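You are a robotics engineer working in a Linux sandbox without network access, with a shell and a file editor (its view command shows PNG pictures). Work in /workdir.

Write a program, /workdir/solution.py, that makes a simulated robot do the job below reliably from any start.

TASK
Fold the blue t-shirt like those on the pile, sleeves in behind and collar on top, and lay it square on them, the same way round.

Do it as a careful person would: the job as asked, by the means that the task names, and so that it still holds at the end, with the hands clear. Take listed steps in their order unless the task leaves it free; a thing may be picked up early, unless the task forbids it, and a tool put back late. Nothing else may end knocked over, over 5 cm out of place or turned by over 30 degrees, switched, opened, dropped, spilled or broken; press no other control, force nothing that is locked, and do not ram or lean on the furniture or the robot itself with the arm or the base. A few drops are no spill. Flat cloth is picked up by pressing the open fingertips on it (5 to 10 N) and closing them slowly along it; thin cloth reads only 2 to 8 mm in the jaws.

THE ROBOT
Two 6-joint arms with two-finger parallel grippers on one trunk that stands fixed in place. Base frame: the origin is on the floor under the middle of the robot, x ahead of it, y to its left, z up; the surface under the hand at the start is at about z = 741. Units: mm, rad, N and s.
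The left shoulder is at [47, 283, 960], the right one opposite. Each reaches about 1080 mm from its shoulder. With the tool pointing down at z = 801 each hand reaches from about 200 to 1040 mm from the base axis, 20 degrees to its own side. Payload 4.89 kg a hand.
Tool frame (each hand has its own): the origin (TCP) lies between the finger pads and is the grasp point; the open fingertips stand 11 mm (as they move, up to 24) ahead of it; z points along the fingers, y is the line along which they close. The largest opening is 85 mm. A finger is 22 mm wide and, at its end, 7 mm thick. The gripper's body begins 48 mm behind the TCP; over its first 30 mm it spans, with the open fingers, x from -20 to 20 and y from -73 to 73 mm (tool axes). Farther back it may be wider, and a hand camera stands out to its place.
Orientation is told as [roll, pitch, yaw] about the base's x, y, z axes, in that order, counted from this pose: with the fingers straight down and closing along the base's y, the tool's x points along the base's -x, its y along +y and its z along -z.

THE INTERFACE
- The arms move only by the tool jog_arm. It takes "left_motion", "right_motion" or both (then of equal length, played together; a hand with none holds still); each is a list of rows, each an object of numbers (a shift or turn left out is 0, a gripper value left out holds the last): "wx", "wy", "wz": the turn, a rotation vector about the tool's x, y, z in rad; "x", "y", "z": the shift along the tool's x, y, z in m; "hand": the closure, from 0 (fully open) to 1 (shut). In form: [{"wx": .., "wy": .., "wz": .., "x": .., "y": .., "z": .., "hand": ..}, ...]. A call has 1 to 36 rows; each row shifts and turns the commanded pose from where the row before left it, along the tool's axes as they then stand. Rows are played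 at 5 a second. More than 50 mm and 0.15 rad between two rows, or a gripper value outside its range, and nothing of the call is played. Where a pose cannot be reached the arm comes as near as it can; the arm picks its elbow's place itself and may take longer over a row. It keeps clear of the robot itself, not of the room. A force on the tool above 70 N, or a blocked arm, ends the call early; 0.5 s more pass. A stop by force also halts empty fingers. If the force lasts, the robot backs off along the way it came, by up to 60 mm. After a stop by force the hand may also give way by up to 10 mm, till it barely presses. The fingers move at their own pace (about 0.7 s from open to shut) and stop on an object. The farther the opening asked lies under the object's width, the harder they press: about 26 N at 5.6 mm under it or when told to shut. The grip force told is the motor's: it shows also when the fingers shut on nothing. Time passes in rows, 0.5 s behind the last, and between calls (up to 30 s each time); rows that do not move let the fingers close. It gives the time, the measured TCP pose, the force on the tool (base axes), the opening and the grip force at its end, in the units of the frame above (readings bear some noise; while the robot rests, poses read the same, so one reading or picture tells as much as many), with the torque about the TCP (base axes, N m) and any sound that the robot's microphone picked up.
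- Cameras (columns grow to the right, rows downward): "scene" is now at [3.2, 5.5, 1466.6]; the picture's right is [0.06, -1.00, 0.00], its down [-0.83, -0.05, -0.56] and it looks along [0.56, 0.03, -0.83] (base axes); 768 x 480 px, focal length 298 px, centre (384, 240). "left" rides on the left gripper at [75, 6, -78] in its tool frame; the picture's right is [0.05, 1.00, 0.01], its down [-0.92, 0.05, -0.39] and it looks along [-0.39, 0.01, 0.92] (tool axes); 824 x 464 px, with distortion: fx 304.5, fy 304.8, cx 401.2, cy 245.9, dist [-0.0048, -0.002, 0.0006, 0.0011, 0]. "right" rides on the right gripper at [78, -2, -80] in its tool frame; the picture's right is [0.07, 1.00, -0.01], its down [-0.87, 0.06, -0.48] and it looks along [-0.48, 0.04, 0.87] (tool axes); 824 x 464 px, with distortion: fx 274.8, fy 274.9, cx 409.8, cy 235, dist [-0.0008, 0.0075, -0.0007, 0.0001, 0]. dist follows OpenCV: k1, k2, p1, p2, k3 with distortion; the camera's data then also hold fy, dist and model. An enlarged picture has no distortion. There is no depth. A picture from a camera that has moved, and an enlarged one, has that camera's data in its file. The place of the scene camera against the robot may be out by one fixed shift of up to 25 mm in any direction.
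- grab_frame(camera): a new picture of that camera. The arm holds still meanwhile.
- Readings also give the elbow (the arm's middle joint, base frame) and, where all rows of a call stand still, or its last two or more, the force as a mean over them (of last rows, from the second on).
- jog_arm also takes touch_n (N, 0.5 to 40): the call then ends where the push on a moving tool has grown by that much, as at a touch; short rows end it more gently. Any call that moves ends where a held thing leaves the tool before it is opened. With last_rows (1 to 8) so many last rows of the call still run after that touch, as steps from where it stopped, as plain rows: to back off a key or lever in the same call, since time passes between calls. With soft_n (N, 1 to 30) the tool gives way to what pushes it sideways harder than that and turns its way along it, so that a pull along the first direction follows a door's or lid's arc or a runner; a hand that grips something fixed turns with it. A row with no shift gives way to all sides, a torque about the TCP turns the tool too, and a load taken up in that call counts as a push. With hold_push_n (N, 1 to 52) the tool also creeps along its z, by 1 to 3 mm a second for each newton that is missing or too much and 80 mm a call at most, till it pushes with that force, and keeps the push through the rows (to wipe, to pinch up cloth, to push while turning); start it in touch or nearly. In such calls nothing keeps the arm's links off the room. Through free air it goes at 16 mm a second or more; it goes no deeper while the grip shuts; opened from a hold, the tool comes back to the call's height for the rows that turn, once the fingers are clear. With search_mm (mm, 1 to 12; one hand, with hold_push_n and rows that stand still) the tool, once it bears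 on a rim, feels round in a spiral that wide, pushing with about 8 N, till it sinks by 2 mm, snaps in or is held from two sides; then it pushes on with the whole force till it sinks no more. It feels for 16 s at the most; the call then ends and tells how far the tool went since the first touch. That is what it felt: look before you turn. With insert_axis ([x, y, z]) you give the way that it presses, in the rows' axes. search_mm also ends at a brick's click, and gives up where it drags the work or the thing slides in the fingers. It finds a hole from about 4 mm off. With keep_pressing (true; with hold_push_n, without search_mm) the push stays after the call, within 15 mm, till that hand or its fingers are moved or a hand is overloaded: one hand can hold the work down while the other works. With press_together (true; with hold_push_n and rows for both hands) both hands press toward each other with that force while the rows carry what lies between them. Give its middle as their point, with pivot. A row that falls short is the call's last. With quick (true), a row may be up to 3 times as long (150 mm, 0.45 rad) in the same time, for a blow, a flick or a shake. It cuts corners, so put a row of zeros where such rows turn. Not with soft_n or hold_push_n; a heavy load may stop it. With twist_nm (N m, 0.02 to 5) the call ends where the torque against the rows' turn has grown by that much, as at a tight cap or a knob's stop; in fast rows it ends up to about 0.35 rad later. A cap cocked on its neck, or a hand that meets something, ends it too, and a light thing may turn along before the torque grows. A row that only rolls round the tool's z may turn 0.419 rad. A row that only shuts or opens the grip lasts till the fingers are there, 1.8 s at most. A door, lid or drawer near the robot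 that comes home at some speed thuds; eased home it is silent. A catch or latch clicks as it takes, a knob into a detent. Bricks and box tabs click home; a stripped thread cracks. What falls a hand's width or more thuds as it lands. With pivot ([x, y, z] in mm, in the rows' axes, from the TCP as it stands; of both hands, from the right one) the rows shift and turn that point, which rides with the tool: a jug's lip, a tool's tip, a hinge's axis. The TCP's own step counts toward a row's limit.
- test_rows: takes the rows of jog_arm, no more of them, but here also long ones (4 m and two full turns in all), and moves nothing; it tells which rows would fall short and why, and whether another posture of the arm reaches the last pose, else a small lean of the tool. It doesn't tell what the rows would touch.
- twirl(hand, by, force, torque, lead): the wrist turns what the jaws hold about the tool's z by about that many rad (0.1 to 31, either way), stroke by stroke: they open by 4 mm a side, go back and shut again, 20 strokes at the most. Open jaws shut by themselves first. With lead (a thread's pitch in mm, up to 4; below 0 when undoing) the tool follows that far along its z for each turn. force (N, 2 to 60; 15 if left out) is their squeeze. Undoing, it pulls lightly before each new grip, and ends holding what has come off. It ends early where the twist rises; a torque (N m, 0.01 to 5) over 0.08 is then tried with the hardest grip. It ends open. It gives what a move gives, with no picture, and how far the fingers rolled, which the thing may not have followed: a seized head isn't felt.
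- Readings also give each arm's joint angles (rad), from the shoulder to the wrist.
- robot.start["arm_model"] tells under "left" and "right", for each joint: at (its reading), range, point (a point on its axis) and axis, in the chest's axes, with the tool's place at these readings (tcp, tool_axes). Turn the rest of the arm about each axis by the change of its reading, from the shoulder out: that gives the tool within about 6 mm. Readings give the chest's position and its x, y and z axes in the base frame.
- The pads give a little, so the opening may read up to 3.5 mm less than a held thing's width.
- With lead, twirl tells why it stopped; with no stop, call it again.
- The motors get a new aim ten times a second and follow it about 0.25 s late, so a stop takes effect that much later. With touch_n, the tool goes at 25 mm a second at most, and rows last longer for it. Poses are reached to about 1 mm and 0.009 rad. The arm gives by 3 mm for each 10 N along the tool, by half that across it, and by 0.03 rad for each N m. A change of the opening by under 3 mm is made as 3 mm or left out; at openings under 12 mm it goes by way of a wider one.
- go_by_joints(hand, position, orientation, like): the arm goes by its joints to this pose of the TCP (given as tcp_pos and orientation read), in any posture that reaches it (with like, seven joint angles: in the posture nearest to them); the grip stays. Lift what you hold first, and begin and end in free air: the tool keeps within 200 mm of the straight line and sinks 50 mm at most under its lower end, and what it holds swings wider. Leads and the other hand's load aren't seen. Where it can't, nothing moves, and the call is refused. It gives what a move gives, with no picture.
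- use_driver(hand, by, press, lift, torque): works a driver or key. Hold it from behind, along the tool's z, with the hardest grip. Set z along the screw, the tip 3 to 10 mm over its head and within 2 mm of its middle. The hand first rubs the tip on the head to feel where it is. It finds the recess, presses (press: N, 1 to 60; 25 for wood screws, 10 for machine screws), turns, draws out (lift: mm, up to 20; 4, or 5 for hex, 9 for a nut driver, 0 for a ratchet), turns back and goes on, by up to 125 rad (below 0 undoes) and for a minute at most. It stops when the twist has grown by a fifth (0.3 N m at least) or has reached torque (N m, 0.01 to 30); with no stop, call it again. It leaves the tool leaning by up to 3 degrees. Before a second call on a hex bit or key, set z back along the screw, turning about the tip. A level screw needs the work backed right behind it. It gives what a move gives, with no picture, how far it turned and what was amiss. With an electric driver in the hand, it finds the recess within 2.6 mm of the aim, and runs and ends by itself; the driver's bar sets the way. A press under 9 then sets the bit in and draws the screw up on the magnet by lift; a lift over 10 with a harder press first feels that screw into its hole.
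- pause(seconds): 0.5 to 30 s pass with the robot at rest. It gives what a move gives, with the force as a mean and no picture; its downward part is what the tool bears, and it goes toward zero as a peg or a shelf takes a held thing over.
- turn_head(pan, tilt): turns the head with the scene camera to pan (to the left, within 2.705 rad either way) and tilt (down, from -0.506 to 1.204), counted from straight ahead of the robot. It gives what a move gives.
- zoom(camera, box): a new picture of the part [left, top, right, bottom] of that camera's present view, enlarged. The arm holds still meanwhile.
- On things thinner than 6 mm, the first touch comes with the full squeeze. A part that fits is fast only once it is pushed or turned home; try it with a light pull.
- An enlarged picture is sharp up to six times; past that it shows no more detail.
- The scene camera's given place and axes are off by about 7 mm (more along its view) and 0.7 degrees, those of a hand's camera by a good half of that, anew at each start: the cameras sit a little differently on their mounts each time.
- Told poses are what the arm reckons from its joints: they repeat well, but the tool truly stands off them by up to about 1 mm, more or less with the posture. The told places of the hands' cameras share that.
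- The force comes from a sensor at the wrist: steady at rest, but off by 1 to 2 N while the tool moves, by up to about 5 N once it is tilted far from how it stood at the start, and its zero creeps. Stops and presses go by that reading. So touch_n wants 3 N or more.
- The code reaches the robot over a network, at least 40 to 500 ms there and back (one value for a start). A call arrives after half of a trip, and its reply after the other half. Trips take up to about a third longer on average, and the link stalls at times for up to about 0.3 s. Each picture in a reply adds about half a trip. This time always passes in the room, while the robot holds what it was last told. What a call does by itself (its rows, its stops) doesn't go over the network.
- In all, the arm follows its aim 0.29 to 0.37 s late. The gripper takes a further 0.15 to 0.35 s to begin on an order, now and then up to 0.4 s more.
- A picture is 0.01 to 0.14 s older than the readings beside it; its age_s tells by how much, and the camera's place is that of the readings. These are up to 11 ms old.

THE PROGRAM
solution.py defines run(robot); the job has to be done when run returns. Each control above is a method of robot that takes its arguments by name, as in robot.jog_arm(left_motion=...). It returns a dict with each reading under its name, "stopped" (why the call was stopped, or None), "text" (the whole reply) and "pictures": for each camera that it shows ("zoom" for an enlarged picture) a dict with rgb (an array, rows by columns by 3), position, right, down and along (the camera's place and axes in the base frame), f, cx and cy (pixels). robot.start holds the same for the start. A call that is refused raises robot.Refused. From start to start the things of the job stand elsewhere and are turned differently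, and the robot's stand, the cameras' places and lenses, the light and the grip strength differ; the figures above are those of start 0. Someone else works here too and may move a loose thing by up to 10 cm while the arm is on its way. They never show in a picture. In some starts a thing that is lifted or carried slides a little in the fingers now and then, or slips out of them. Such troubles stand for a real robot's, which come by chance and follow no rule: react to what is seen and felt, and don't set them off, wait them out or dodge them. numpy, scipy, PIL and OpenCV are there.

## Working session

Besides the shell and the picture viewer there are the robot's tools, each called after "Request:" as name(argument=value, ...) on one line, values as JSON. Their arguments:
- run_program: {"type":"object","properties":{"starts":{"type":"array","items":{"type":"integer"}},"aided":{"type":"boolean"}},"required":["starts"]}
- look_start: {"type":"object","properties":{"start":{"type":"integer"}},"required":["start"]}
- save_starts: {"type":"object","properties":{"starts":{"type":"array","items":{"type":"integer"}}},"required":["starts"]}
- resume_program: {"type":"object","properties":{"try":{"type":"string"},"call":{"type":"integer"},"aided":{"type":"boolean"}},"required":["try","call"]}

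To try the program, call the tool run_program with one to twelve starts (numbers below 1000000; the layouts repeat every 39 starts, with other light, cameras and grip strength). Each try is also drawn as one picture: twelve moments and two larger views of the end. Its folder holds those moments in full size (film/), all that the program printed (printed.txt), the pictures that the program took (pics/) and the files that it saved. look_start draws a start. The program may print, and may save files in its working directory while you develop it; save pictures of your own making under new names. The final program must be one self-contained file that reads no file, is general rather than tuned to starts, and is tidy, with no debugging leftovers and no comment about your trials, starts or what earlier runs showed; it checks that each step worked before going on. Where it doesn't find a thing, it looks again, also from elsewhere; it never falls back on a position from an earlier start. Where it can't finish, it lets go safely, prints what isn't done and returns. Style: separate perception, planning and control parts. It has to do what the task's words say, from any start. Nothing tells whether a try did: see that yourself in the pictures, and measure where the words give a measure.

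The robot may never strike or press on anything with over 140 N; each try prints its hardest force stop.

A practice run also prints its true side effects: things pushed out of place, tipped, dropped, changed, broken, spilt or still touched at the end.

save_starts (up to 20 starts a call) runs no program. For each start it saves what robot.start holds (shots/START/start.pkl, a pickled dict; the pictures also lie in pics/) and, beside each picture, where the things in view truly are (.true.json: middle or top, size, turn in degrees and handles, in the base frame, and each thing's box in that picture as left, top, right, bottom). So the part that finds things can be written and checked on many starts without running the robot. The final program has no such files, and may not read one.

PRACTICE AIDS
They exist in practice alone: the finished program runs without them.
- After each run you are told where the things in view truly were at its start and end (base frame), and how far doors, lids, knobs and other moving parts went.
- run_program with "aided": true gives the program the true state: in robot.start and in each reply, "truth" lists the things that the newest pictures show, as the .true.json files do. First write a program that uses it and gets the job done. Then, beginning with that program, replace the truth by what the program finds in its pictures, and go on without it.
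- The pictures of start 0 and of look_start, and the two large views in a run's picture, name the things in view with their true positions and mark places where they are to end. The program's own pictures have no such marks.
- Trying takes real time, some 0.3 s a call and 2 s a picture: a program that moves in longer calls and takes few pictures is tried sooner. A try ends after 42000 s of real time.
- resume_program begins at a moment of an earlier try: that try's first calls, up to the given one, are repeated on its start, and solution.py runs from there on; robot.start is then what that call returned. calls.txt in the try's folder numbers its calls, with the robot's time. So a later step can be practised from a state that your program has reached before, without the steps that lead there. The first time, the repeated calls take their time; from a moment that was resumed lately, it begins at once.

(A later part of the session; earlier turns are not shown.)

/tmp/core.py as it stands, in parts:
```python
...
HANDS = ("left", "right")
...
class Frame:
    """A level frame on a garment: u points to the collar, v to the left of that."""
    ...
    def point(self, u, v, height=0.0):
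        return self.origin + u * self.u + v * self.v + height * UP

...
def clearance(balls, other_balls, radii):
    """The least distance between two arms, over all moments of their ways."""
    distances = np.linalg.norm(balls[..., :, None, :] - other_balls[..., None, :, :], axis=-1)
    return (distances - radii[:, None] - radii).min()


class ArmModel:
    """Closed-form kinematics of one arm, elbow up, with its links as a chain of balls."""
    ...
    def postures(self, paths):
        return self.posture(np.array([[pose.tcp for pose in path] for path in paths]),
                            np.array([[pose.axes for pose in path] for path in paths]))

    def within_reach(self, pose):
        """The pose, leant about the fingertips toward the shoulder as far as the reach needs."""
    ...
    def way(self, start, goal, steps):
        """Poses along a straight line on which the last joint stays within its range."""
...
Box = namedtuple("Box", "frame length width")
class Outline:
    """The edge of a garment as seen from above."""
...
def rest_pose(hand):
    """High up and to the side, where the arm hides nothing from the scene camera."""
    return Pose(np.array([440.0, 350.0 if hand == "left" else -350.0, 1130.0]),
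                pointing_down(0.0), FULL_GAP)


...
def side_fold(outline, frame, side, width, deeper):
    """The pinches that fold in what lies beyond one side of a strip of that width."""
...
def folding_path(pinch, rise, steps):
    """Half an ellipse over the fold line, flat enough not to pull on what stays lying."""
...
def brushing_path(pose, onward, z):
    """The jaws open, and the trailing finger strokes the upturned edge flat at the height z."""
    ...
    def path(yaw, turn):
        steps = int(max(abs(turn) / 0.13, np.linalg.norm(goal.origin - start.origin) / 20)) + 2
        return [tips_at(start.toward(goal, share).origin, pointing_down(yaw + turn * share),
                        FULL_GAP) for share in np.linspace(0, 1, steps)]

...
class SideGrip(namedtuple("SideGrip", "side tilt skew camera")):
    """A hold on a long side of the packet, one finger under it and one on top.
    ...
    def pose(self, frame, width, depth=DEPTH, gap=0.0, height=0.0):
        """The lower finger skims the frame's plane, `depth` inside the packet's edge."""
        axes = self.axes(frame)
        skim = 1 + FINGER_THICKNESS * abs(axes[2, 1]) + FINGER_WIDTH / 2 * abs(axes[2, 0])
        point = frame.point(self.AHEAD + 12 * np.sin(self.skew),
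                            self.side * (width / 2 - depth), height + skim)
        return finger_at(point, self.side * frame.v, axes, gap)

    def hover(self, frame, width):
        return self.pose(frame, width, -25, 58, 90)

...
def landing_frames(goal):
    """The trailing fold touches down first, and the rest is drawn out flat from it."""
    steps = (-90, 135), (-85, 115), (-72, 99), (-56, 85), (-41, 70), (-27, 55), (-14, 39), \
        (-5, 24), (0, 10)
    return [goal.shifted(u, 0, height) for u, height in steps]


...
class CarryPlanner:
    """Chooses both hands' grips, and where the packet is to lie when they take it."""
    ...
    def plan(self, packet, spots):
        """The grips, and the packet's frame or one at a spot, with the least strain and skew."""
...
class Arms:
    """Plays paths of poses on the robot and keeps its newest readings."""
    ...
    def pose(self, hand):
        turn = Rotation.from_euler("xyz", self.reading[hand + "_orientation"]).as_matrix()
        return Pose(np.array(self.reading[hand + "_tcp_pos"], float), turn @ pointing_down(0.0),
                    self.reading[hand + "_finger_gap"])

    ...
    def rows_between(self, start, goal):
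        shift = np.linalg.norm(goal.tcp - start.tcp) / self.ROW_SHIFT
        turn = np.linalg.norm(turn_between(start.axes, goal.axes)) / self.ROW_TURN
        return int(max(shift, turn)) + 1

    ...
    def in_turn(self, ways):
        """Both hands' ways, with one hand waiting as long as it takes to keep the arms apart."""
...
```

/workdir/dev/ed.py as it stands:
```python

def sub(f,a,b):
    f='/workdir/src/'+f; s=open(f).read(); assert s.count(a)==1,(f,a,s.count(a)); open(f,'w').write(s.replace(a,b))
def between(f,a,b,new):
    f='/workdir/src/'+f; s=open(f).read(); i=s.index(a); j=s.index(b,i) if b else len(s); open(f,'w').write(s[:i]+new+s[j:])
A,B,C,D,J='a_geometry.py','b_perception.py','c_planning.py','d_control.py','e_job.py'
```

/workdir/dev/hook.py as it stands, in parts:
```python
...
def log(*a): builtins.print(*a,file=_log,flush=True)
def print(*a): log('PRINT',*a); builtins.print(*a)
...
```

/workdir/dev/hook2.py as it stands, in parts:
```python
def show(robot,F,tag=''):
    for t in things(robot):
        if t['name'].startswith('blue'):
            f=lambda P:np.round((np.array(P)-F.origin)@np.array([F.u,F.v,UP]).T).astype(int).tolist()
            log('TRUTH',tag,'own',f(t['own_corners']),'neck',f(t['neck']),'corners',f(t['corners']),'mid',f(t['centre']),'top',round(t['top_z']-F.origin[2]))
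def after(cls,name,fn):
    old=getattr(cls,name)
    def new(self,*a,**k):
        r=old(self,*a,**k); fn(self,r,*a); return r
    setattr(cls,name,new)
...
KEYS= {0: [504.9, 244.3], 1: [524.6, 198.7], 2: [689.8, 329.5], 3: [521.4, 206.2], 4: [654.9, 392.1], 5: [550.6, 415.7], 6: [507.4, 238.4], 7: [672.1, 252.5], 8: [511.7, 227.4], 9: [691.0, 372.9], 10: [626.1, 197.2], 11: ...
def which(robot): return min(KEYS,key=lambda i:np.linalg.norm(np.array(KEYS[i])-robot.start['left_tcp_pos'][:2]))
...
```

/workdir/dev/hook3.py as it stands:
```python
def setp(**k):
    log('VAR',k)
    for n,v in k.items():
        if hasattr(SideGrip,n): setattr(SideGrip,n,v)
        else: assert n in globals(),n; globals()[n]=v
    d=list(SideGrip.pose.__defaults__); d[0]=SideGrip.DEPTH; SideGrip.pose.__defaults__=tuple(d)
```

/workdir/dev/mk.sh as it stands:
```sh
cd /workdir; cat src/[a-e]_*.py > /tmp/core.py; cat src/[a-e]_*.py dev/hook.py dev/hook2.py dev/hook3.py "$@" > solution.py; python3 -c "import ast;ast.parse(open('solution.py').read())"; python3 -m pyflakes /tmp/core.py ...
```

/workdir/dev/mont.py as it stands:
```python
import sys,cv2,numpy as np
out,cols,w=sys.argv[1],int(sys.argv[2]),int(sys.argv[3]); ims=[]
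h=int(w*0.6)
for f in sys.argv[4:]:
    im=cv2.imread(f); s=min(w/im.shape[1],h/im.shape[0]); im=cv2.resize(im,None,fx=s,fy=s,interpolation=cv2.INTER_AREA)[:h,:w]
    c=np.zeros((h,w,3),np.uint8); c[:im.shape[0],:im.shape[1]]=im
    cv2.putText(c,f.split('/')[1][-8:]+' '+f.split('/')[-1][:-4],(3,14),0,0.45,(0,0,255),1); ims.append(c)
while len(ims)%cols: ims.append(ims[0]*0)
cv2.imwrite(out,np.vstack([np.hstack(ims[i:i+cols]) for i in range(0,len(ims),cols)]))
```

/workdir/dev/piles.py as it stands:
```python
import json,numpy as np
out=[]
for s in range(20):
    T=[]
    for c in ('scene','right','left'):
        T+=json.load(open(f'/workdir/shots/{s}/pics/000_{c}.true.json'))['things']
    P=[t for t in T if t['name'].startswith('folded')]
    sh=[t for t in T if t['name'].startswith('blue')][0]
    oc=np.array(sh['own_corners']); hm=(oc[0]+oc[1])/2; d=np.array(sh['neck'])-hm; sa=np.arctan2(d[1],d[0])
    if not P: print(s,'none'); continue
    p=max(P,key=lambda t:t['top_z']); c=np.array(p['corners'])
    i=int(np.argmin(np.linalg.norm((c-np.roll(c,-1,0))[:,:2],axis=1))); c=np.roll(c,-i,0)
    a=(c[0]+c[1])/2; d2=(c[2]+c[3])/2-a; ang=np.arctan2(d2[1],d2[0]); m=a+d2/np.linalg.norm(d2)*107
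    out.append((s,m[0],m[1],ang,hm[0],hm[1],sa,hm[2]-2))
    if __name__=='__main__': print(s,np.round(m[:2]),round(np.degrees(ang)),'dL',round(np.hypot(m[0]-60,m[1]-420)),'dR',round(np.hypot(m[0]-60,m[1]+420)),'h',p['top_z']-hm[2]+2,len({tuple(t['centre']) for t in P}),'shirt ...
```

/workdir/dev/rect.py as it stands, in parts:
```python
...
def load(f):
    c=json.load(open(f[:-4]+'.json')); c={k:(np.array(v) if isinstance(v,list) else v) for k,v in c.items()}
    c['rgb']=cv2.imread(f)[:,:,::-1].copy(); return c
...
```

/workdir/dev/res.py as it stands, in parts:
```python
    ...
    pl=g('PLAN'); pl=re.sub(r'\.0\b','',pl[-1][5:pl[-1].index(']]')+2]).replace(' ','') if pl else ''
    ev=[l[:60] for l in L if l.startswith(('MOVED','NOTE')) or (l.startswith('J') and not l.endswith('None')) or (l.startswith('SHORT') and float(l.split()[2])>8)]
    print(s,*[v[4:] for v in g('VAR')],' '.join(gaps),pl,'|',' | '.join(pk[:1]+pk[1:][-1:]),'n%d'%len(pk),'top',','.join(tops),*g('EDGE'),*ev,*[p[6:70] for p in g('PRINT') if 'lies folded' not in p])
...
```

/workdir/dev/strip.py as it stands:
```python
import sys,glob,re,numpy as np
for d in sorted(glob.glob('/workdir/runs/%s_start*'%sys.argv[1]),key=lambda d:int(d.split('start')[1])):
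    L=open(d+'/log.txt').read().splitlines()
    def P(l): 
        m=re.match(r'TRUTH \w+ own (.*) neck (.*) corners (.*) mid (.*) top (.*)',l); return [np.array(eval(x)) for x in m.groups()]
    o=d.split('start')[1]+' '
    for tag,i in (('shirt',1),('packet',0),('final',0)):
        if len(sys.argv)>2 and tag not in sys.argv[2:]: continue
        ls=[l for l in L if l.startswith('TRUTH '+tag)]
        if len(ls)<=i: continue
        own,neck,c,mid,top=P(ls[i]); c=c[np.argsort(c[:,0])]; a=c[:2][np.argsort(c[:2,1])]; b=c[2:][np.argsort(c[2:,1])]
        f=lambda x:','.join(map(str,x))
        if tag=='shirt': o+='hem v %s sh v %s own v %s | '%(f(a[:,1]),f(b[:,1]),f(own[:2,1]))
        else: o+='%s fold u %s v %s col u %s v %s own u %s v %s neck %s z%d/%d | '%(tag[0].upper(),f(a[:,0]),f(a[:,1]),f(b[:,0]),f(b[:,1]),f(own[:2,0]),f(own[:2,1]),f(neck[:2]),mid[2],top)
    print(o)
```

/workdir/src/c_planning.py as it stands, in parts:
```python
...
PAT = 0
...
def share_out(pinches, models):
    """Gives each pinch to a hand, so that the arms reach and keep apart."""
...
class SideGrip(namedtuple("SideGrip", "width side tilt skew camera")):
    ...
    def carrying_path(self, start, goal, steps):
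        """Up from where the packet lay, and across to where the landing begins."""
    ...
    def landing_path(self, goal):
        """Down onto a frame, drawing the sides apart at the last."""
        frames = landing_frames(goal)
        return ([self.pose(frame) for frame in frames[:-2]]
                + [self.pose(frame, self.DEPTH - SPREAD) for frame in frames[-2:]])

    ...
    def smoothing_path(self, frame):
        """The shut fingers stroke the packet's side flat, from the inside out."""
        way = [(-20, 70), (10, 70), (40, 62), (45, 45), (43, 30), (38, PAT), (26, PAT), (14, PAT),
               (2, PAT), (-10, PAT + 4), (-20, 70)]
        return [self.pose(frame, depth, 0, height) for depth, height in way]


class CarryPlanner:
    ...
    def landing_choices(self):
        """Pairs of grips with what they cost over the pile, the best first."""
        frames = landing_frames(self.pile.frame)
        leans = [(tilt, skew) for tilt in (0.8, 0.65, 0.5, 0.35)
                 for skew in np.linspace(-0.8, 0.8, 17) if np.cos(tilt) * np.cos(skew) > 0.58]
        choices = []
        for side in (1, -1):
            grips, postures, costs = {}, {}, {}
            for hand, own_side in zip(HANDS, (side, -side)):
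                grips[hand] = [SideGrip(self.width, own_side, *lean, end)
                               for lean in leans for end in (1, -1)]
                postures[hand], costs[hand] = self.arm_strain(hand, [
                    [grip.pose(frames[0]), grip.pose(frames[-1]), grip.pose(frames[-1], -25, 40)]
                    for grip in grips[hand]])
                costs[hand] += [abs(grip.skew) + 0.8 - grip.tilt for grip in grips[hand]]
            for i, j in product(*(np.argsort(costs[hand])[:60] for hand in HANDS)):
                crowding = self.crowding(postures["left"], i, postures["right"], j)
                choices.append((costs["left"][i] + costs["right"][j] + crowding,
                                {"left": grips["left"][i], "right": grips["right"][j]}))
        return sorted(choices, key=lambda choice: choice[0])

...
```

```bash
cd /workdir; bash dev/mk.sh; cat > dev/plantest.py <<'E'
import sys,time,pickle; sys.path[:0]=['/tmp','/workdir/dev']
import core
from core import *
from piles import out
core.PAT=18
st=pickle.load(open('/workdir/shots/0/start.pkl','rb'))
class R: start=st
A=Arms(R); M=A.models
def room(p): l,r=(M[h].postures([[M[h].within_reach(q) for q in p[h]]]) for h in HANDS); return round(clearance(l.balls,r.balls,l.radii))
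def mv(a,b):
    A.pose=lambda h:a[h]; n=max(A.rows_between(a[h],b[h]) for h in HANDS)+1
    return room(A.in_turn({h:M[h].way(a[h],b[h],n) for h in HANDS}))
half=np.array([(0,0),(0,166),(270,166),(275,205),(346,252),(405,166),(445,52),(434,0)]); poly=np.vstack([half,half[::-1]*[1,-1]])
poly=np.vstack([np.linspace(a,b,60) for a,b in zip(poly,poly[1:])])
rest={h:rest_pose(h) for h in HANDS}
for s,x,y,a,hx,hy,sa,z in out:
    t=time.time(); F=Frame([hx,hy,z],sa); P=Frame([x,y,z+38],a); pl=CarryPlanner(M,Box(P,212,180),178,z)
    g,K=pl.plan(Frame(F.point(110,0),sa+np.pi),[F.point(u,v) for u in (150,220,290) for v in (-140,-70,0,70,140)]); t=time.time()-t
    O=Outline(np.array([F.point(*p) for p in poly])); fo=[]
    for side in (1,-1):
        ps=share_out(side_fold(O,F,side,180,0),M); pa={h:folding_path(p,.8,10) for h,p in ps.items()}
        pa={h:pa[h]+brushing_path(pa[h][-1],-ps[h].out,z+10) for h in pa}
        fo.append('%s %d/%d'%(list(ps)[0][0],room(pa),max(M[h].postures([pa[h]]).span.max() for h in pa)))
    sm={h:q.smoothing_path(P) for h,q in g.items()}
    print(s,round(np.degrees(a)),*[np.round(q[1:],2).tolist() for q in g.values()],np.round(K.origin[:2]),round(np.degrees(K.angle)),'carry',room({h:q.carrying_path(K,P,14) for h,q in g.items()}),'land',room({h:q.landing_path(P) for h,q in g.items()}),'pat',room(sm),'to',mv(rest,{h:q.hover(K) for h,q in g.items()}),'back',mv({h:p[-1] for h,p in sm.items()},rest),fo,'t %.1f'%t)
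E
python3 dev/plantest.py
```

```text
0 14 [1.0, 0.8, 0.0, 1.0] [-1.0, 0.8, 0.0, 1.0] [543. -35.] 14 carry 42 land 42 pat 112 to 205 back 161 ['l 150/673', 'r 54/647'] t 3.8
1 -33 [1.0, 0.8, 0.3, -1.0] [-1.0, 0.8, 0.0, -1.0] [ 584. -197.] -33 carry 117 land 117 pat 111 to 203 back 222 ['l 136/677', 'r 93/598'] t 3.8
2 -57 [1.0, 0.8, 0.3, -1.0] [-1.0, 0.8, -0.1, -1.0] [695. -29.] -57 carry 130 land 130 pat 112 to 203 back 247 ['l 84/715', 'r 117/766'] t 4.0
3 4 [1.0, 0.8, 0.0, -1.0] [-1.0, 0.8, 0.0, -1.0] [573.  37.] 4 carry 130 land 130 pat 112 to 205 back 266 ['l 137/715', 'r 86/687'] t 3.8
4 59 [1.0, 0.8, -0.4, -1.0] [-1.0, 0.8, 0.0, 1.0] [506.   1.] 59 carry 44 land 44 pat 71 to 201 back 76 ['l 77/589', 'l 144/684'] t 3.9
5 -13 [1.0, 0.8, 0.0, -1.0] [-1.0, 0.8, 0.0, -1.0] [663.  51.] -13 carry 130 land 130 pat 112 to 205 back 265 ['l 113/680', 'r 100/738'] t 3.9
6 77 [1.0, 0.8, -0.5, -1.0] [-1.0, 0.65, 0.0, 1.0] [567.   5.] 77 carry 42 land 42 pat 89 to 166 back 106 ['l 81/712', 'r 120/786'] t 4.0
7 0 [1.0, 0.8, 0.0, -1.0] [-1.0, 0.8, 0.0, -1.0] [679. -85.] 0 carry 104 land 104 pat 112 to 205 back 217 ['l 115/680', 'r 96/742'] t 4.1
8 -51 [1.0, 0.8, 0.2, -1.0] [-1.0, 0.8, 0.0, -1.0] [ 635. -121.] -51 carry 97 land 97 pat 112 to 204 back 224 ['l 122/716', 'r 115/652'] t 3.9
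9 -5 [1.0, 0.8, 0.0, -1.0] [-1.0, 0.8, 0.0, -1.0] [590. -16.] -5 carry 104 land 104 pat 112 to 205 back 225 ['l 80/650', 'l 126/675'] t 3.9
10 10 [1.0, 0.8, 0.0, 1.0] [-1.0, 0.8, 0.0, 1.0] [ 758. -242.] 10 carry 120 land 120 pat 112 to 205 back 216 ['r 80/767', 'r 53/734'] t 4.0
11 -50 [1.0, 0.8, 0.0, 1.0] [-1.0, 0.8, -0.1, -1.0] [513.  61.] -50 carry 130 land 130 pat 112 to 204 back 250 ['l 110/664', 'r 108/742'] t 4.0
12 -67 [-1.0, 0.35, 0.3, -1.0] [1.0, 0.65, 0.0, 1.0] [542. -17.] 213 carry 39 land 44 pat 24 to 203 back 34 ['l 155/691', 'l 162/837'] t 4.0
13 25 [1.0, 0.8, -0.5, 1.0] [-1.0, 0.8, 0.0, 1.0] [ 577. -128.] 25 carry 39 land 39 pat 109 to 199 back 136 ['l 141/711', 'r 86/648'] t 3.9
14 -71 [-1.0, 0.65, 0.2, 1.0] [1.0, 0.35, 0.0, 1.0] [573. -36.] -94 carry 39 land 42 pat 21 to 120 back 26 ['l 103/764', 'r 85/732'] t 3.8
15 -41 [1.0, 0.8, 0.0, -1.0] [-1.0, 0.8, 0.0, -1.0] [ 597. -184.] -41 carry 101 land 112 pat 112 to 205 back 204 ['l 99/697', 'r 129/646'] t 3.6
16 67 [1.0, 0.65, -0.7, -1.0] [-1.0, 0.8, -0.3, -1.0] [468. -88.] 67 carry 33 land 33 pat 61 to 183 back 51 ['l 122/676', 'r 125/651'] t 3.7
17 -69 [-1.0, 0.35, 0.6, 1.0] [1.0, 0.65, 0.0, 1.0] [ 567. -138.] -92 carry 42 land 51 pat 40 to 121 back 47 ['l 137/757', 'r 74/701'] t 3.9
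18 34 [1.0, 0.8, 0.0, 1.0] [-1.0, 0.8, 0.0, 1.0] [497.  48.] 34 carry 117 land 117 pat 112 to 205 back 228 ['l 105/633', 'l 130/714'] t 3.8
19 0 [1.0, 0.8, 0.0, 1.0] [-1.0, 0.8, 0.0, 1.0] [ 584. -138.] 0 carry 128 land 128 pat 112 to 205 back 228 ['l 105/700', 'r 112/703'] t 3.6
```

```bash
cd /workdir; cat > /tmp/t.py <<'E'
import sys,time,pickle; sys.path[:0]=['/tmp','/workdir/dev']
from core import *
from piles import out
st=pickle.load(open('/workdir/shots/0/start.pkl','rb')); M={h:ArmModel(st,h) for h in HANDS}
for s,x,y,a,hx,hy,sa,z in out:
    if s not in (12,14,17,16): continue
    P=Frame([x,y,z+38],a); fr=landing_frames(P); print(s)
    for h,side in (('left',1),('right',-1)):
        for tilt in (.8,.5):
            o=[]
            for skew in np.array([-.3,0,.3,.5,.7,.9])*(-np.sign(a)):
                g=SideGrip(178,side,tilt,skew,1); p=M[h].postures([[g.pose(fr[0]),g.pose(fr[-1]),g.pose(fr[-1],-25,40)]])
                o.append('%.1f:%s'%(skew,'/'.join('%d'%v for v in p.span[0])))
            print(' ',h[0],tilt,*o)
E
python3 /tmp/t.py
```

```text
12
  l 0.8 -0.3:958/1025/1041 0.0:874/941/959 0.3:786/857/875 0.5:730/809/826 0.7:687/777/791 0.9:660/761/773
  l 0.5 -0.3:934/999/1012 0.0:852/917/931 0.3:769/839/853 0.5:718/794/808 0.7:676/761/774 0.9:647/742/754
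  r 0.8 -0.3:201/220/204 0.0:129/147/114 0.3:93/126/66 0.5:102/144/87 0.7:133/177/126 0.9:173/222/174
  r 0.5 -0.3:261/264/241 0.0:208/200/168 0.3:179/166/123 0.5:174/167/120 0.7:182/187/141 0.9:199/222/178
14
  l 0.8 -0.3:963/1026/1045 0.0:884/946/967 0.3:797/861/884 0.5:739/810/832 0.7:690/772/791 0.9:658/753/770
  l 0.5 -0.3:934/995/1010 0.0:855/915/932 0.3:773/836/854 0.5:721/790/808 0.7:676/755/772 0.9:644/734/750
  r 0.8 -0.3:179/187/165 0.0:124/126/81 0.3:116/123/58 0.5:136/147/89 0.7:168/184/133 0.9:205/230/182
  r 0.5 -0.3:251/241/214 0.0:212/187/150 0.3:200/166/119 0.5:204/174/125 0.7:216/197/150 0.9:234/231/187
16
  l 0.8 0.3:813/729/704 -0.0:753/675/648 -0.3:705/633/605 -0.5:682/616/585 -0.7:668/610/577 -0.9:667/618/583
  l 0.5 0.3:850/759/735 -0.0:786/700/674 -0.3:733/653/626 -0.5:706/632/603 -0.7:687/621/591 -0.9:680/623/591
  r 0.8 0.3:531/498/546 -0.0:538/518/565 -0.3:538/532/577 -0.5:532/538/581 -0.7:524/541/582 -0.9:512/541/580
  r 0.5 0.3:469/424/468 -0.0:473/442/486 -0.3:474/461/502 -0.5:473/473/512 -0.7:469/483/520 -0.9:465/493/528
17
  l 0.8 -0.3:1014/1081/1097 0.0:931/997/1015 0.3:842/912/931 0.5:787/864/881 0.7:744/831/845 0.9:717/814/826
  l 0.5 -0.3:991/1056/1068 0.0:909/973/987 0.3:826/895/909 0.5:775/850/863 0.7:733/816/829 0.9:704/796/808
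  r 0.8 -0.3:238/256/245 0.0:161/174/152 0.3:107/135/85 0.5:99/141/85 0.7:119/168/115 0.9:155/209/160
  r 0.5 -0.3:291/295/276 0.0:231/224/199 0.3:190/179/142 0.5:176/171/127 0.7:175/183/137 0.9:187/213/169
```

```bash
cd /workdir; python3 - <<'E'
import sys; sys.path.insert(0,'/workdir/dev')
from ed import *
sub(C,"abs(grip.skew) + 0.8 - grip.tilt for","abs(grip.skew) + TILT_COST * (0.8 - grip.tilt) for")
sub(C,"PAT = 0\n","PAT = 0\nTILT_COST = 1.0\n")
E
cat > dev/v1.py <<'E'
def variant(robot):
    i=which(robot); base=np.linalg.norm(np.array(KEYS[i])-robot.start['left_tcp_pos'][:2])<.5
    log('KEY',i,base,robot.start['left_tcp_pos'])
    setp(PAT={4:12,13:12,8:12,16:12}.get(i,19),TILT_COST=1 if base else 3)
    n=[0]
    def pre(g,r,f):
        n[0]+=1
        if n[0]==1: robot.grab_frame(camera='right'); show(robot,f,'prepat')
    after(SideGrip,'smoothing_path',pre)
E
sed -i "s/('packet',0),('final',0)/('packet',0),('prepat',0),('final',0)/" dev/strip.py
sed -i "s/ev=\[l\[:60\] for/ev=[l[:60].split('time')[0] for/" dev/res.py
bash dev/mk.sh dev/v1.py
```

```text
(no output)
```

Request:
run_program(starts=[12,14,17,16,6,51,53,56,55,4,13,8], aided=true)

```text
start 12: the program ran to its end; ended at 182 s after 88 calls; force stops 0; side effects: none; picture: runs/016_start12/film.png
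truly, at the start (base frame, mm): blue t-shirt middle [644.0, 50.0, 733.0], its own corners (two of the hem, then the upper outer ends) [[541.0, -216.0, 733.0], [359.0, 62.0, 733.0], [602.0, 324.0, 734.0], [878.0, -99.0, 734.0]], the middle of its top edge [813.0, 161.0, 733.0], 100% lying open; folded t-shirt middle [530.0, -430.0, 761.0]; folded t-shirt middle [538.0, -433.0, 741.0]
truly, at the end (base frame, mm): blue t-shirt middle [544.0, -409.0, 783.0], its own corners (two of the hem, then the upper outer ends) [[601.0, -478.0, 780.0], [558.0, -489.0, 778.0], [617.0, -401.0, 796.0], [506.0, -463.0, 781.0]], the middle of its top edge [613.0, -505.0, 773.0], 27% lying open; folded t-shirt middle [530.0, -431.0, 760.0]; folded t-shirt middle [538.0, -433.0, 740.0]
Stopped: an edge of the shirt lies 32 mm off the pile's. Not done: making sure that it lies square.

start 14: the program ran to its end; ended at 193 s after 94 calls; force stops 0; side effects: none; picture: runs/016_start14/film.png
truly, at the start (base frame, mm): blue t-shirt middle [655.0, -29.0, 743.0], its own corners (two of the hem, then the upper outer ends) [[437.0, -214.0, 742.0], [410.0, 118.0, 743.0], [749.0, 231.0, 743.0], [789.0, -272.0, 743.0]], the middle of its top edge [857.0, -13.0, 742.0], 100% lying open; folded t-shirt middle [530.0, -409.0, 770.0]; folded t-shirt middle [537.0, -412.0, 750.0]
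truly, at the end (base frame, mm): blue t-shirt middle [544.0, -393.0, 792.0], its own corners (two of the hem, then the upper outer ends) [[593.0, -460.0, 788.0], [536.0, -484.0, 789.0], [611.0, -398.0, 796.0], [501.0, -446.0, 787.0]], the middle of its top edge [585.0, -498.0, 783.0], 27% lying open; folded t-shirt middle [530.0, -410.0, 769.0]; folded t-shirt middle [538.0, -413.0, 750.0]
The blue t-shirt lies folded on the pile.

start 17: the program ran to its end; ended at 167 s after 92 calls; force stops 0; side effects: none; picture: runs/016_start17/film.png
truly, at the start (base frame, mm): blue t-shirt middle [633.0, -53.0, 750.0], its own corners (two of the hem, then the upper outer ends) [[439.0, -263.0, 749.0], [372.0, 63.0, 749.0], [694.0, 217.0, 750.0], [796.0, -277.0, 750.0]], the middle of its top edge [831.0, -12.0, 749.0], 100% lying open; folded t-shirt middle [533.0, -489.0, 777.0]; folded t-shirt middle [541.0, -493.0, 757.0]
truly, at the end (base frame, mm): blue t-shirt middle [517.0, -487.0, 799.0], its own corners (two of the hem, then the upper outer ends) [[583.0, -549.0, 800.0], [523.0, -575.0, 794.0], [547.0, -511.0, 809.0], [500.0, -530.0, 799.0]], the middle of its top edge [535.0, -596.0, 789.0], 24% lying open; folded t-shirt middle [534.0, -491.0, 775.0]; folded t-shirt middle [542.0, -493.0, 756.0]
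Stopped: an edge of the shirt lies 33 mm off the pile's. Not done: making sure that it lies square.

start 16: the program ran to its end; ended at 161 s after 105 calls; force stops 0; side effects: none; picture: runs/016_start16/film.png
truly, at the start (base frame, mm): blue t-shirt middle [551.0, -19.0, 732.0], its own corners (two of the hem, then the upper outer ends) [[317.0, -183.0, 732.0], [321.0, 150.0, 732.0], [668.0, 232.0, 733.0], [662.0, -272.0, 733.0]], the middle of its top edge [753.0, -21.0, 732.0], 100% lying open; folded t-shirt middle [416.0, -444.0, 760.0]; folded t-shirt middle [413.0, -437.0, 740.0]
truly, at the end (base frame, mm): blue t-shirt middle [399.0, -450.0, 781.0], its own corners (two of the hem, then the upper outer ends) [[418.0, -358.0, 779.0], [452.0, -378.0, 784.0], [349.0, -404.0, 790.0], [458.0, -440.0, 779.0]], the middle of its top edge [429.0, -349.0, 773.0], 25% lying open; folded t-shirt middle [416.0, -444.0, 759.0]; folded t-shirt middle [413.0, -436.0, 740.0]
The blue t-shirt lies folded on the pile.

start 6: the program ran to its end; ended at 168 s after 95 calls; force stops 0; side effects: none; picture: runs/016_start6/film.png
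truly, at the start (base frame, mm): blue t-shirt middle [655.0, 67.0, 739.0], its own corners (two of the hem, then the upper outer ends) [[408.0, -77.0, 739.0], [440.0, 255.0, 739.0], [793.0, 307.0, 740.0], [745.0, -195.0, 740.0]], the middle of its top edge [857.0, 48.0, 739.0], 100% lying open; folded t-shirt middle [496.0, -348.0, 767.0]; folded t-shirt middle [491.0, -341.0, 747.0]
truly, at the end (base frame, mm): blue t-shirt middle [500.0, -358.0, 790.0], its own corners (two of the hem, then the upper outer ends) [[488.0, -266.0, 784.0], [535.0, -282.0, 787.0], [449.0, -317.0, 800.0], [562.0, -347.0, 791.0]], the middle of its top edge [521.0, -256.0, 779.0], 25% lying open; folded t-shirt middle [496.0, -347.0, 766.0]; folded t-shirt middle [491.0, -341.0, 747.0]
The blue t-shirt lies folded on the pile.

start 51: the program ran to its end; ended at 168 s after 91 calls; force stops 0; side effects: none; picture: runs/016_start51/film.png
truly, at the start (base frame, mm): blue t-shirt middle [644.0, 50.0, 733.0], its own corners (two of the hem, then the upper outer ends) [[541.0, -216.0, 733.0], [359.0, 62.0, 733.0], [602.0, 324.0, 734.0], [878.0, -98.0, 734.0]], the middle of its top edge [813.0, 161.0, 733.0], 100% lying open; folded t-shirt middle [530.0, -430.0, 761.0]; folded t-shirt middle [538.0, -433.0, 741.0]
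truly, at the end (base frame, mm): blue t-shirt middle [520.0, -420.0, 784.0], its own corners (two of the hem, then the upper outer ends) [[574.0, -489.0, 784.0], [532.0, -507.0, 780.0], [592.0, -426.0, 791.0], [484.0, -476.0, 779.0]], the middle of its top edge [560.0, -521.0, 773.0], 25% lying open; folded t-shirt middle [530.0, -431.0, 759.0]; folded t-shirt middle [538.0, -434.0, 740.0]
The blue t-shirt lies folded on the pile.

start 53: the program ran to its end; ended at 159 s after 97 calls; force stops 0; side effects: none; picture: runs/016_start53/film.png
truly, at the start (base frame, mm): blue t-shirt middle [655.0, -29.0, 743.0], its own corners (two of the hem, then the upper outer ends) [[437.0, -214.0, 742.0], [410.0, 118.0, 743.0], [749.0, 231.0, 743.0], [789.0, -272.0, 743.0]], the middle of its top edge [857.0, -13.0, 742.0], 100% lying open; folded t-shirt middle [530.0, -409.0, 770.0]; folded t-shirt middle [537.0, -412.0, 750.0]
truly, at the end (base frame, mm): blue t-shirt middle [543.0, -390.0, 792.0], its own corners (two of the hem, then the upper outer ends) [[590.0, -459.0, 790.0], [533.0, -479.0, 789.0], [616.0, -392.0, 801.0], [506.0, -438.0, 788.0]], the middle of its top edge [596.0, -486.0, 786.0], 28% lying open; folded t-shirt middle [530.0, -409.0, 769.0]; folded t-shirt middle [537.0, -413.0, 750.0]
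Stopped: an edge of the shirt lies 26 mm off the pile's. Not done: making sure that it lies square.

start 56: the program ran to its end; ended at 179 s after 103 calls; force stops 0; side effects: none; picture: runs/016_start56/film.png
truly, at the start (base frame, mm): blue t-shirt middle [633.0, -53.0, 750.0], its own corners (two of the hem, then the upper outer ends) [[439.0, -263.0, 749.0], [372.0, 63.0, 749.0], [694.0, 217.0, 750.0], [796.0, -277.0, 750.0]], the middle of its top edge [831.0, -12.0, 749.0], 100% lying open; folded t-shirt middle [533.0, -489.0, 777.0]; folded t-shirt middle [541.0, -493.0, 757.0]
truly, at the end (base frame, mm): blue t-shirt middle [536.0, -473.0, 800.0], its own corners (two of the hem, then the upper outer ends) [[588.0, -548.0, 799.0], [544.0, -567.0, 801.0], [613.0, -475.0, 808.0], [492.0, -525.0, 798.0]], the middle of its top edge [577.0, -576.0, 789.0], 25% lying open; folded t-shirt middle [533.0, -490.0, 776.0]; folded t-shirt middle [541.0, -493.0, 757.0]
The blue t-shirt lies folded on the pile.

start 55: the program ran to its end; ended at 188 s after 115 calls; force stops 0; side effects: none; picture: runs/016_start55/film.png
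truly, at the start (base frame, mm): blue t-shirt middle [551.0, -19.0, 732.0], its own corners (two of the hem, then the upper outer ends) [[317.0, -183.0, 732.0], [321.0, 150.0, 732.0], [668.0, 232.0, 733.0], [662.0, -272.0, 733.0]], the middle of its top edge [753.0, -21.0, 732.0], 100% lying open; folded t-shirt middle [416.0, -444.0, 760.0]; folded t-shirt middle [413.0, -437.0, 740.0]
truly, at the end (base frame, mm): blue t-shirt middle [446.0, -466.0, 784.0], its own corners (two of the hem, then the upper outer ends) [[418.0, -363.0, 785.0], [474.0, -393.0, 785.0], [496.0, -457.0, 805.0], [498.0, -438.0, 775.0]], the middle of its top edge [558.0, -389.0, 772.0], 27% lying open; folded t-shirt middle [416.0, -444.0, 759.0]; folded t-shirt middle [413.0, -437.0, 740.0]
Stopped: an edge of the shirt lies 45 mm off the pile's. Not done: making sure that it lies square.

start 4: the program ran to its end; ended at 159 s after 103 calls; force stops 0; side effects: none; picture: runs/016_start4/film.png
truly, at the start (base frame, mm): blue t-shirt middle [541.0, 160.0, 738.0], its own corners (two of the hem, then the upper outer ends) [[371.0, -69.0, 738.0], [271.0, 249.0, 738.0], [576.0, 434.0, 738.0], [720.0, -47.0, 737.0]], the middle of its top edge [735.0, 219.0, 737.0], 100% lying open; folded t-shirt middle [452.0, -364.0, 766.0]; folded t-shirt middle [450.0, -356.0, 746.0]
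truly, at the end (base frame, mm): blue t-shirt middle [442.0, -373.0, 788.0], its own corners (two of the hem, then the upper outer ends) [[462.0, -286.0, 785.0], [506.0, -315.0, 785.0], [402.0, -312.0, 795.0], [508.0, -386.0, 792.0]], the middle of its top edge [490.0, -269.0, 780.0], 27% lying open; folded t-shirt middle [452.0, -364.0, 765.0]; folded t-shirt middle [450.0, -356.0, 745.0]
The blue t-shirt lies folded on the pile.

start 13: the program ran to its end; ended at 34 s after 20 calls; force stops 0; side effects: none; picture: runs/016_start13/film.png
truly, at the start (base frame, mm): blue t-shirt middle [573.0, -57.0, 737.0], its own corners (two of the hem, then the upper outer ends) [[382.0, -269.0, 736.0], [312.0, 56.0, 737.0], [632.0, 214.0, 737.0], [739.0, -279.0, 737.0]], the middle of its top edge [771.0, -14.0, 736.0], 100% lying open; folded t-shirt middle [400.0, -441.0, 764.0]; folded t-shirt middle [402.0, -433.0, 745.0]
truly, at the end (base frame, mm): blue t-shirt middle [574.0, -57.0, 737.0], its own corners (two of the hem, then the upper outer ends) [[383.0, -269.0, 736.0], [312.0, 56.0, 737.0], [632.0, 214.0, 737.0], [739.0, -279.0, 737.0]], the middle of its top edge [771.0, -14.0, 736.0], 100% lying open; folded t-shirt middle [400.0, -441.0, 764.0]; folded t-shirt middle [402.0, -433.0, 745.0]
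Stopped: the table cannot be felt. Not done: finding the shirt and the pile, folding in the first side, folding in the second side, folding the shirt in half, laying it on the pile, making sure that it lies square.

start 8: the program ran to its end; ended at 36 s after 22 calls; force stops 0; side effects: none; picture: runs/016_start8/film.png
truly, at the start (base frame, mm): blue t-shirt middle [574.0, -53.0, 743.0], its own corners (two of the hem, then the upper outer ends) [[349.0, -228.0, 743.0], [336.0, 104.0, 743.0], [679.0, 204.0, 744.0], [699.0, -300.0, 744.0]], the middle of its top edge [777.0, -45.0, 743.0], 100% lying open; folded t-shirt middle [460.0, -479.0, 771.0]; folded t-shirt middle [468.0, -480.0, 751.0]
truly, at the end (base frame, mm): blue t-shirt middle [574.0, -53.0, 743.0], its own corners (two of the hem, then the upper outer ends) [[349.0, -228.0, 743.0], [336.0, 104.0, 744.0], [679.0, 204.0, 744.0], [699.0, -300.0, 744.0]], the middle of its top edge [777.0, -45.0, 743.0], 100% lying open; folded t-shirt middle [460.0, -479.0, 771.0]; folded t-shirt middle [468.0, -480.0, 751.0]
Stopped: the height of the pile cannot be seen. Not done: finding the shirt and the pile, folding in the first side, folding in the second side, folding the shirt in half, laying it on the pile, making sure that it lies square.
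```

```bash
cd /workdir; python3 dev/res.py 016; python3 dev/strip.py 016 shirt prepat final; grep -h KEY runs/016_start5*/log.txt
```

```text
4 {'PAT': 12, 'TILT_COST': 1} 1.6/1.9 1.6/1.9 3.1/2.5 C8.1/6.5 C40.0/40.0 C0.0/0.0 [[180.79,1,0.8,-0.4,-1],[180.79,-1,0.8,0,1]] | L221 W180 [17,-4] a2.2 o7 | L220 W186 [-0,5] a3.9 o8 n4 top 40,40,40,42 EDGE 15 MOVED 83
6 {'PAT': 19, 'TILT_COST': 1} 2.3/2.9 2.9/2.0 4.9/6.8 C7.6/9.5 C40.3/40.0 C0.0/0.0 [[178.24,1,0.8,-0.5,-1],[178.24,-1,0.65,0,1]] | L215 W179 [10,-3] a0.4 o7 | L204 W182 [2,-10] a-1.2 o10 n4 top 37,38,38,40 EDGE 14 MOVED 75
8 {'PAT': 12, 'TILT_COST': 1}   |  n0 top  Stopped: the height of the pile cannot be seen. Not done: findin
12 {'PAT': 19, 'TILT_COST': 1} 2.1/2.1 1.5/2.1 2.7/2.1 C6.3/7.5 C39.9/39.9 C0.0/0.0 [[174,-1,0.8,0.5,1],[174,1,0.5,0.1,-1]] | L219 W174 [9,1] a1.5 o11 | L219 W182 [-2,23] a3.9 o7 n2 top 43,42 Stopped: an edge of the shirt lies 32 mm off the pile's. Not don
13 {'PAT': 12, 'TILT_COST': 1}   |  n0 top  Stopped: the table cannot be felt. Not done: finding the shirt a
14 {'PAT': 19, 'TILT_COST': 1} 2.2/2.2 1.5/1.9 4.1/5.2 C6.3/8.5 C40.3/40.0 C0.0/0.0 [[182.65,-1,0.65,0.2,1],[182.65,1,0.35,0,1]] | L219 W183 [13,-2] a1.4 o9 | L217 W192 [1,17] a-0.1 o8 n4 top 39,39,39,39 EDGE 23 MOVED 74
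16 {'PAT': 12, 'TILT_COST': 1} 1.9/2.3 2.3/1.9 6.5/4.2 C7.6/6.5 C40.3/39.9 C0.0/0.0 [[181.06,1,0.65,-0.7,-1],[181.06,-1,0.8,-0.3,-1]] | L214 W182 [10,-2] a-2.8 o9 | L212 W180 [-4,13] a3.3 o6 n3 top 36,35,43 EDGE 20 MOVED 60
17 {'PAT': 19, 'TILT_COST': 1} 2.0/2.0 2.9/2.9 2.9/3.6 C8.5/7.2 C40.0/40.9 C0.0/0.0 [[178.58,-1,0.65,0.7,1],[178.58,1,0.5,0,1]] | L214 W174 [12,-3] a1.8 o9 | L188 W190 [-0,-12] a-11.1 o16 n3 top 39,33,67 Stopped: an edge of the shirt lies 33 mm off the pile's. Not don
51 {'PAT': 19, 'TILT_COST': 3} 2.2/2.2 2.2/3.3 6.7/1.9 C8.1/8.1 C40.3/40.0 C0.0/0.0 [[173.08,-1,0.8,0.5,1],[173.08,1,0.8,0.5,1]] | L218 W174 [8,-3] a1.0 o11 | L213 W177 [-5,-11] a-2.8 o10 n3 top 36,37,43 EDGE 18
53 {'PAT': 12, 'TILT_COST': 3} 2.1/2.1 2.1/2.1 5.2/3.1 C7.5/5.2 C40.0/40.0 C0.0/0.0 [[188.62,1,0.65,0.6,1],[188.62,-1,0.8,-0.4,-1]] | L218 W188 [12,1] a-2.8 o7 | L218 W195 [-2,16] a1.5 o11 n4 top 38,36,36,38 MOVED 75 Stopped: an edge of the shirt lies 26 mm off the pile's. Not don
55 {'PAT': 19, 'TILT_COST': 3} 1.5/2.1 2.1/1.5 2.7/3.6 C7.5/6.9 C40.5/40.5 C0.0/0.0 [[172.19,1,0.65,-0.7,-1],[172.19,-1,0.8,-0.3,-1]] | L224 W172 [14,-1] a2.1 o7 | L174 W211 [-3,-25] a2.7 o27 n4 top 43,38,38,76 MOVED 33 MOVED 91 SHORT left 8.9 0.02  SHORT left 13.1 0.04  SHORT right 12.3 0.04  SHORT left 11.4 0.04  Stopped: an edge of the shirt lies 45 mm off the pile's. Not don
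56 {'PAT': 19, 'TILT_COST': 3} 2.0/2.4 2.0/2.0 4.4/4.4 C5.6/6.8 C40.0/40.8 C0.0/0.0 [[171.79,-1,0.65,0.7,1],[171.79,1,0.8,0.4,1]] | L219 W172 [10,-2] a1.3 o5 | L218 W176 [-5,9] a1.0 o10 n3 top 38,35,38 EDGE 12
4 hem v -86,85 sh v -82,82 own v -25,21 | P fold u -100,-101 v -87,90 col u 106,95 v -78,80 own u 76,73 v 25,-25 neck 92,6 z15/42 | F fold u -98,-102 v -87,91 col u 109,99 v -61,84 own u 77,74 v 28,-25 neck 106,12 z14/42 | 
6 hem v -89,85 sh v -83,87 own v -20,16 | P fold u -94,-94 v -90,86 col u 99,95 v -89,75 own u 82,76 v 20,-28 neck 96,-3 z15/41 | F fold u -93,-96 v -91,81 col u 100,99 v -96,64 own u 82,76 v 20,-29 neck 99,-10 z14/40 | 
8 
12 hem v -86,82 sh v -84,79 own v -16,19 | P fold u -106,-101 v -71,96 col u 97,110 v -61,77 own u 76,69 v 35,0 neck 102,22 z16/51 | F fold u -103,-106 v -68,100 col u 110,110 v -39,99 own u 77,70 v 45,1 neck 107,45 z14/42 | 
13 
14 hem v -97,83 sh v -86,84 own v -28,17 | P fold u -93,-94 v -77,110 col u 100,97 v -69,98 own u 72,76 v 36,-19 neck 102,11 z16/50 | F fold u -97,-95 v -71,113 col u 103,98 v -54,108 own u 73,76 v 42,-19 neck 106,22 z14/39 | 
16 hem v -89,79 sh v -82,89 own v -19,19 | P fold u -96,-100 v -88,94 col u 96,86 v -68,96 own u 82,78 v 22,-16 neck 95,10 z16/40 | F fold u -84,-103 v -88,94 col u 98,82 v -58,102 own u 83,78 v 28,-11 neck 95,22 z15/43 | 
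17 hem v -88,81 sh v -85,80 own v -15,21 | P fold u -91,-101 v -87,89 col u 98,91 v -61,92 own u 75,79 v 20,-24 neck 100,15 z16/45 | F fold u -93,-61 v -91,78 col u 79,78 v -111,85 own u 78,81 v 22,-43 neck 104,-40 z18/67 | 
51 hem v -86,87 sh v -90,81 own v -14,26 | P fold u -96,-101 v -84,82 col u 102,96 v -76,79 own u 78,78 v 18,-26 neck 99,1 z19/47 | F fold u -97,-98 v -85,79 col u 97,103 v -95,67 own u 79,78 v 14,-32 neck 103,-12 z19/43 | 
53 hem v -95,83 sh v -87,84 own v -27,21 | P fold u -107,-104 v -75,92 col u 105,89 v -63,102 own u 71,71 v 32,-22 neck 92,22 z16/48 | F fold u -104,-107 v -70,97 col u 112,88 v -43,115 own u 72,72 v 42,-18 neck 99,39 z14/38 | 
55 hem v -166,82 sh v -254,80 own v -166,16 | P fold u -108,-102 v -78,97 col u 96,95 v -79,90 own u 71,64 v 22,-13 neck 103,6 z17/48 | F fold u -103,-86 v -82,27 col u 107,76 v -117,93 own u 79,74 v 27,-36 neck 110,-112 z18/76 | 
56 hem v -89,75 sh v -84,86 own v -19,8 | P fold u -106,-106 v -81,87 col u 95,93 v -75,87 own u 80,82 v 24,-21 neck 100,1 z16/45 | F fold u -105,-106 v -80,88 col u 99,94 v -67,95 own u 80,81 v 29,-19 neck 102,8 z16/38 | 
KEY 17 False [651.2, 323.0, 1064.0]
KEY 16 False [558.1, 273.2, 1017.8]
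KEY 7 False [707.5, 275.8, 1002.8]
KEY 7 False [634.5, 255.2, 997.8]
```

View /tmp/m.png

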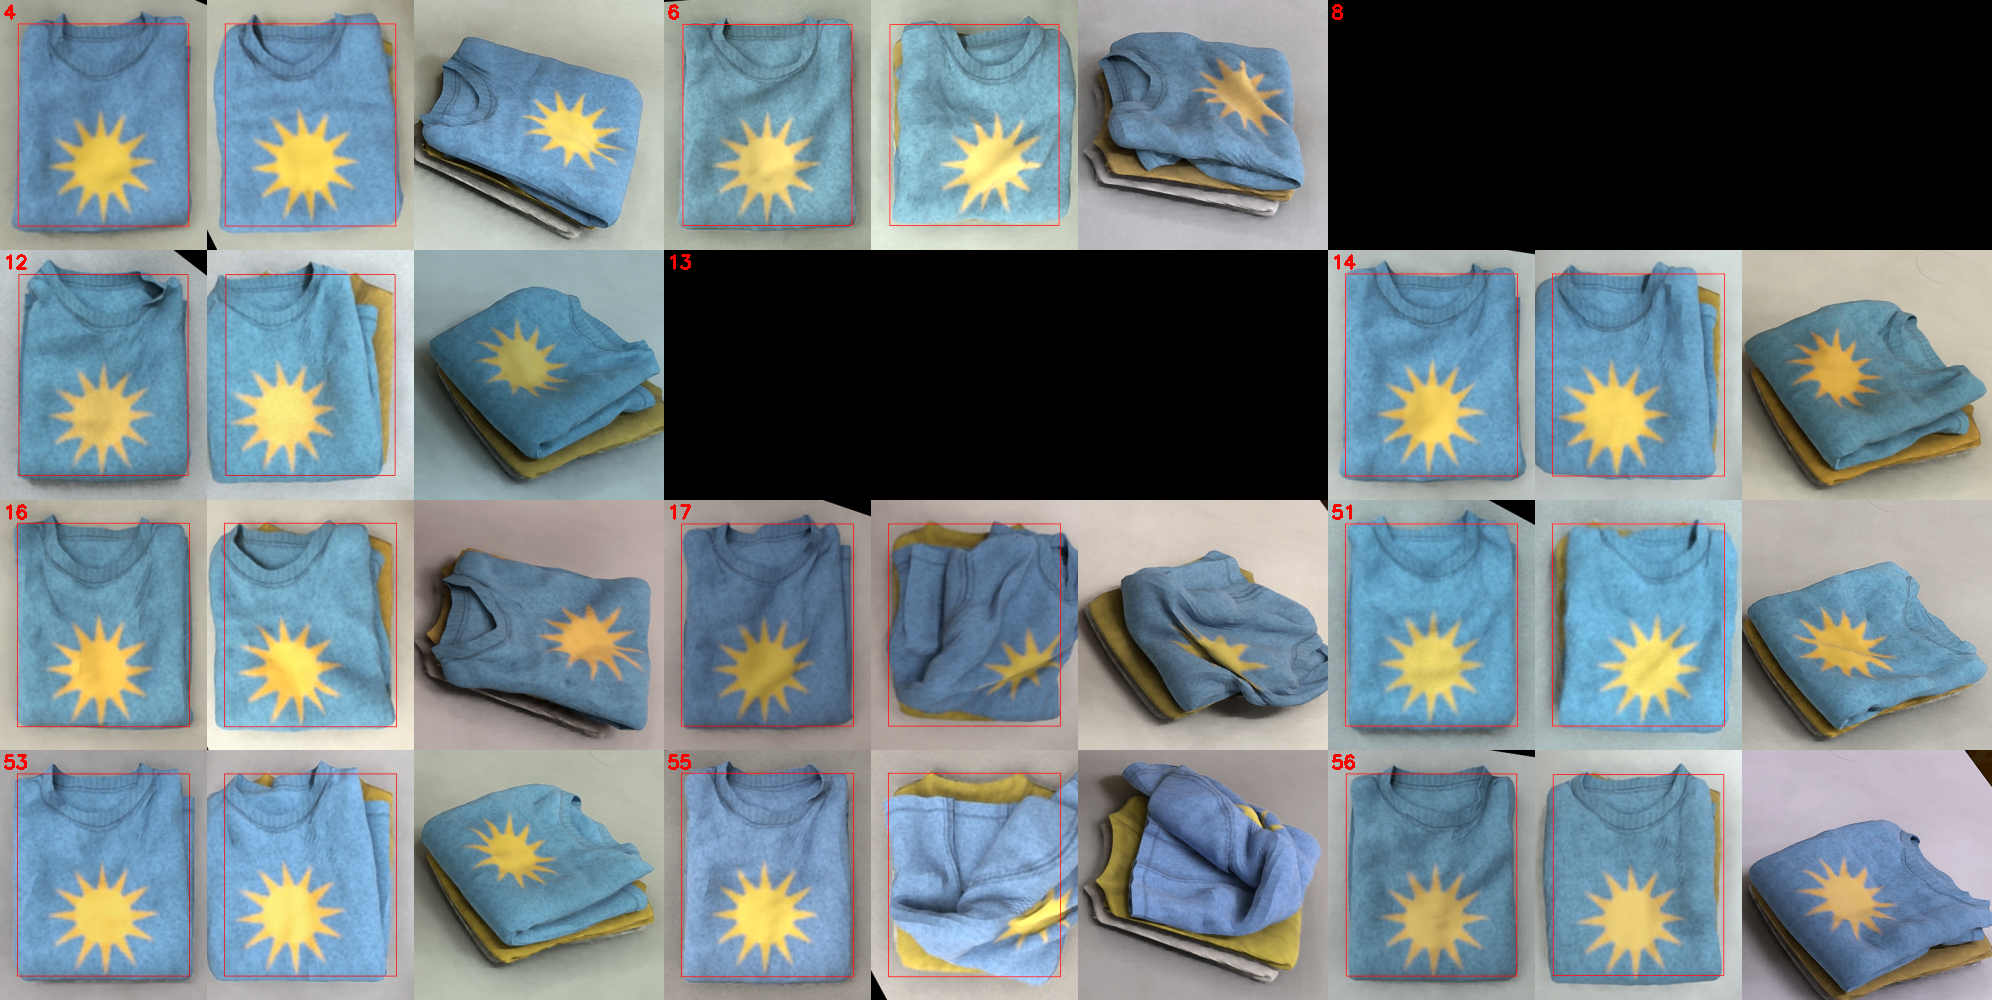

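```bash
cd /workdir; grep -E 'feel_table|^J(9|10|11|12) ' runs/016_start13/log.txt | cut -c1-150; tail -9 runs/016_start8/log.txt | cut -c1-150|head -5; for s in 4 6 14 16 53 55; do grep -B1 MOVED runs/016_start$s/log.txt | cut -c1-22 | tr '\n' ' '; echo; done; python3 dev/mont.py /tmp/m.png 3 520 $(ls runs/016_start8/pics/*right.png | tail -3)
```

```text
J10 play<play<move t=12.1 rt=13 | l [528, 116, 1080] F[0, 0, 0] gap 85.1 | r [601, -227, 1080] F[0, 0, 0] gap 85.1 None
J14 press<feel_table<find_things t=18.8 rt=20 | r [564, -55, 782] F[0, 0, 1] gap 19.9 None
J15 press<feel_table<find_things t=21.2 rt=25 | r [564, -55, 768] F[-1, 0, 1] gap 19.9 None
J16 press<feel_table<find_things t=23.6 rt=51 | r [565, -54, 762] F[-1, 0, 5] gap 19.9 None
J17 press<feel_table<find_things t=25.9 rt=85 | r [564, -54, 762] F[1, -1, 5] gap 19.9 None
J18 press<feel_table<find_things t=28.3 rt=115 | r [564, -54, 762] F[0, -1, 5] gap 19.9 None
J11 press<feel_table<find_things t=17.0 rt=16 | r [569, -52, 776] F[0, 0, 0] gap 20.3 None
J12 press<feel_table<find_things t=19.3 rt=36 | r [569, -52, 768] F[-1, 0, 6] gap 20.3 None
J13 play<play<rise t=21.3 rt=56 | r [569, -52, 825] F[0, -1, -1] gap 20.3 None
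J14 play<play<move t=25.1 rt=59 | l [440, 350, 1130] F[0, 0, 0] gap 85.0 | r [523, -479, 953] F[0, 0, 0] gap 85.0 None
J17 play<play<move t=28.2 rt=63 | r [523, -361, 954] F[0, 0, 0] gap 85.0 None
J82 play<play<move t=1 MOVED 83 
J74 play<play<move t=1 MOVED 75 
J73 play<play<move t=1 MOVED 74 
J58 play<play<move t=7 MOVED 60 
J74 play<play<move t=1 MOVED 75 
J31 play<play<move t=4 MOVED 33 -- J90 play<play<move t=1 MOVED 91 
```

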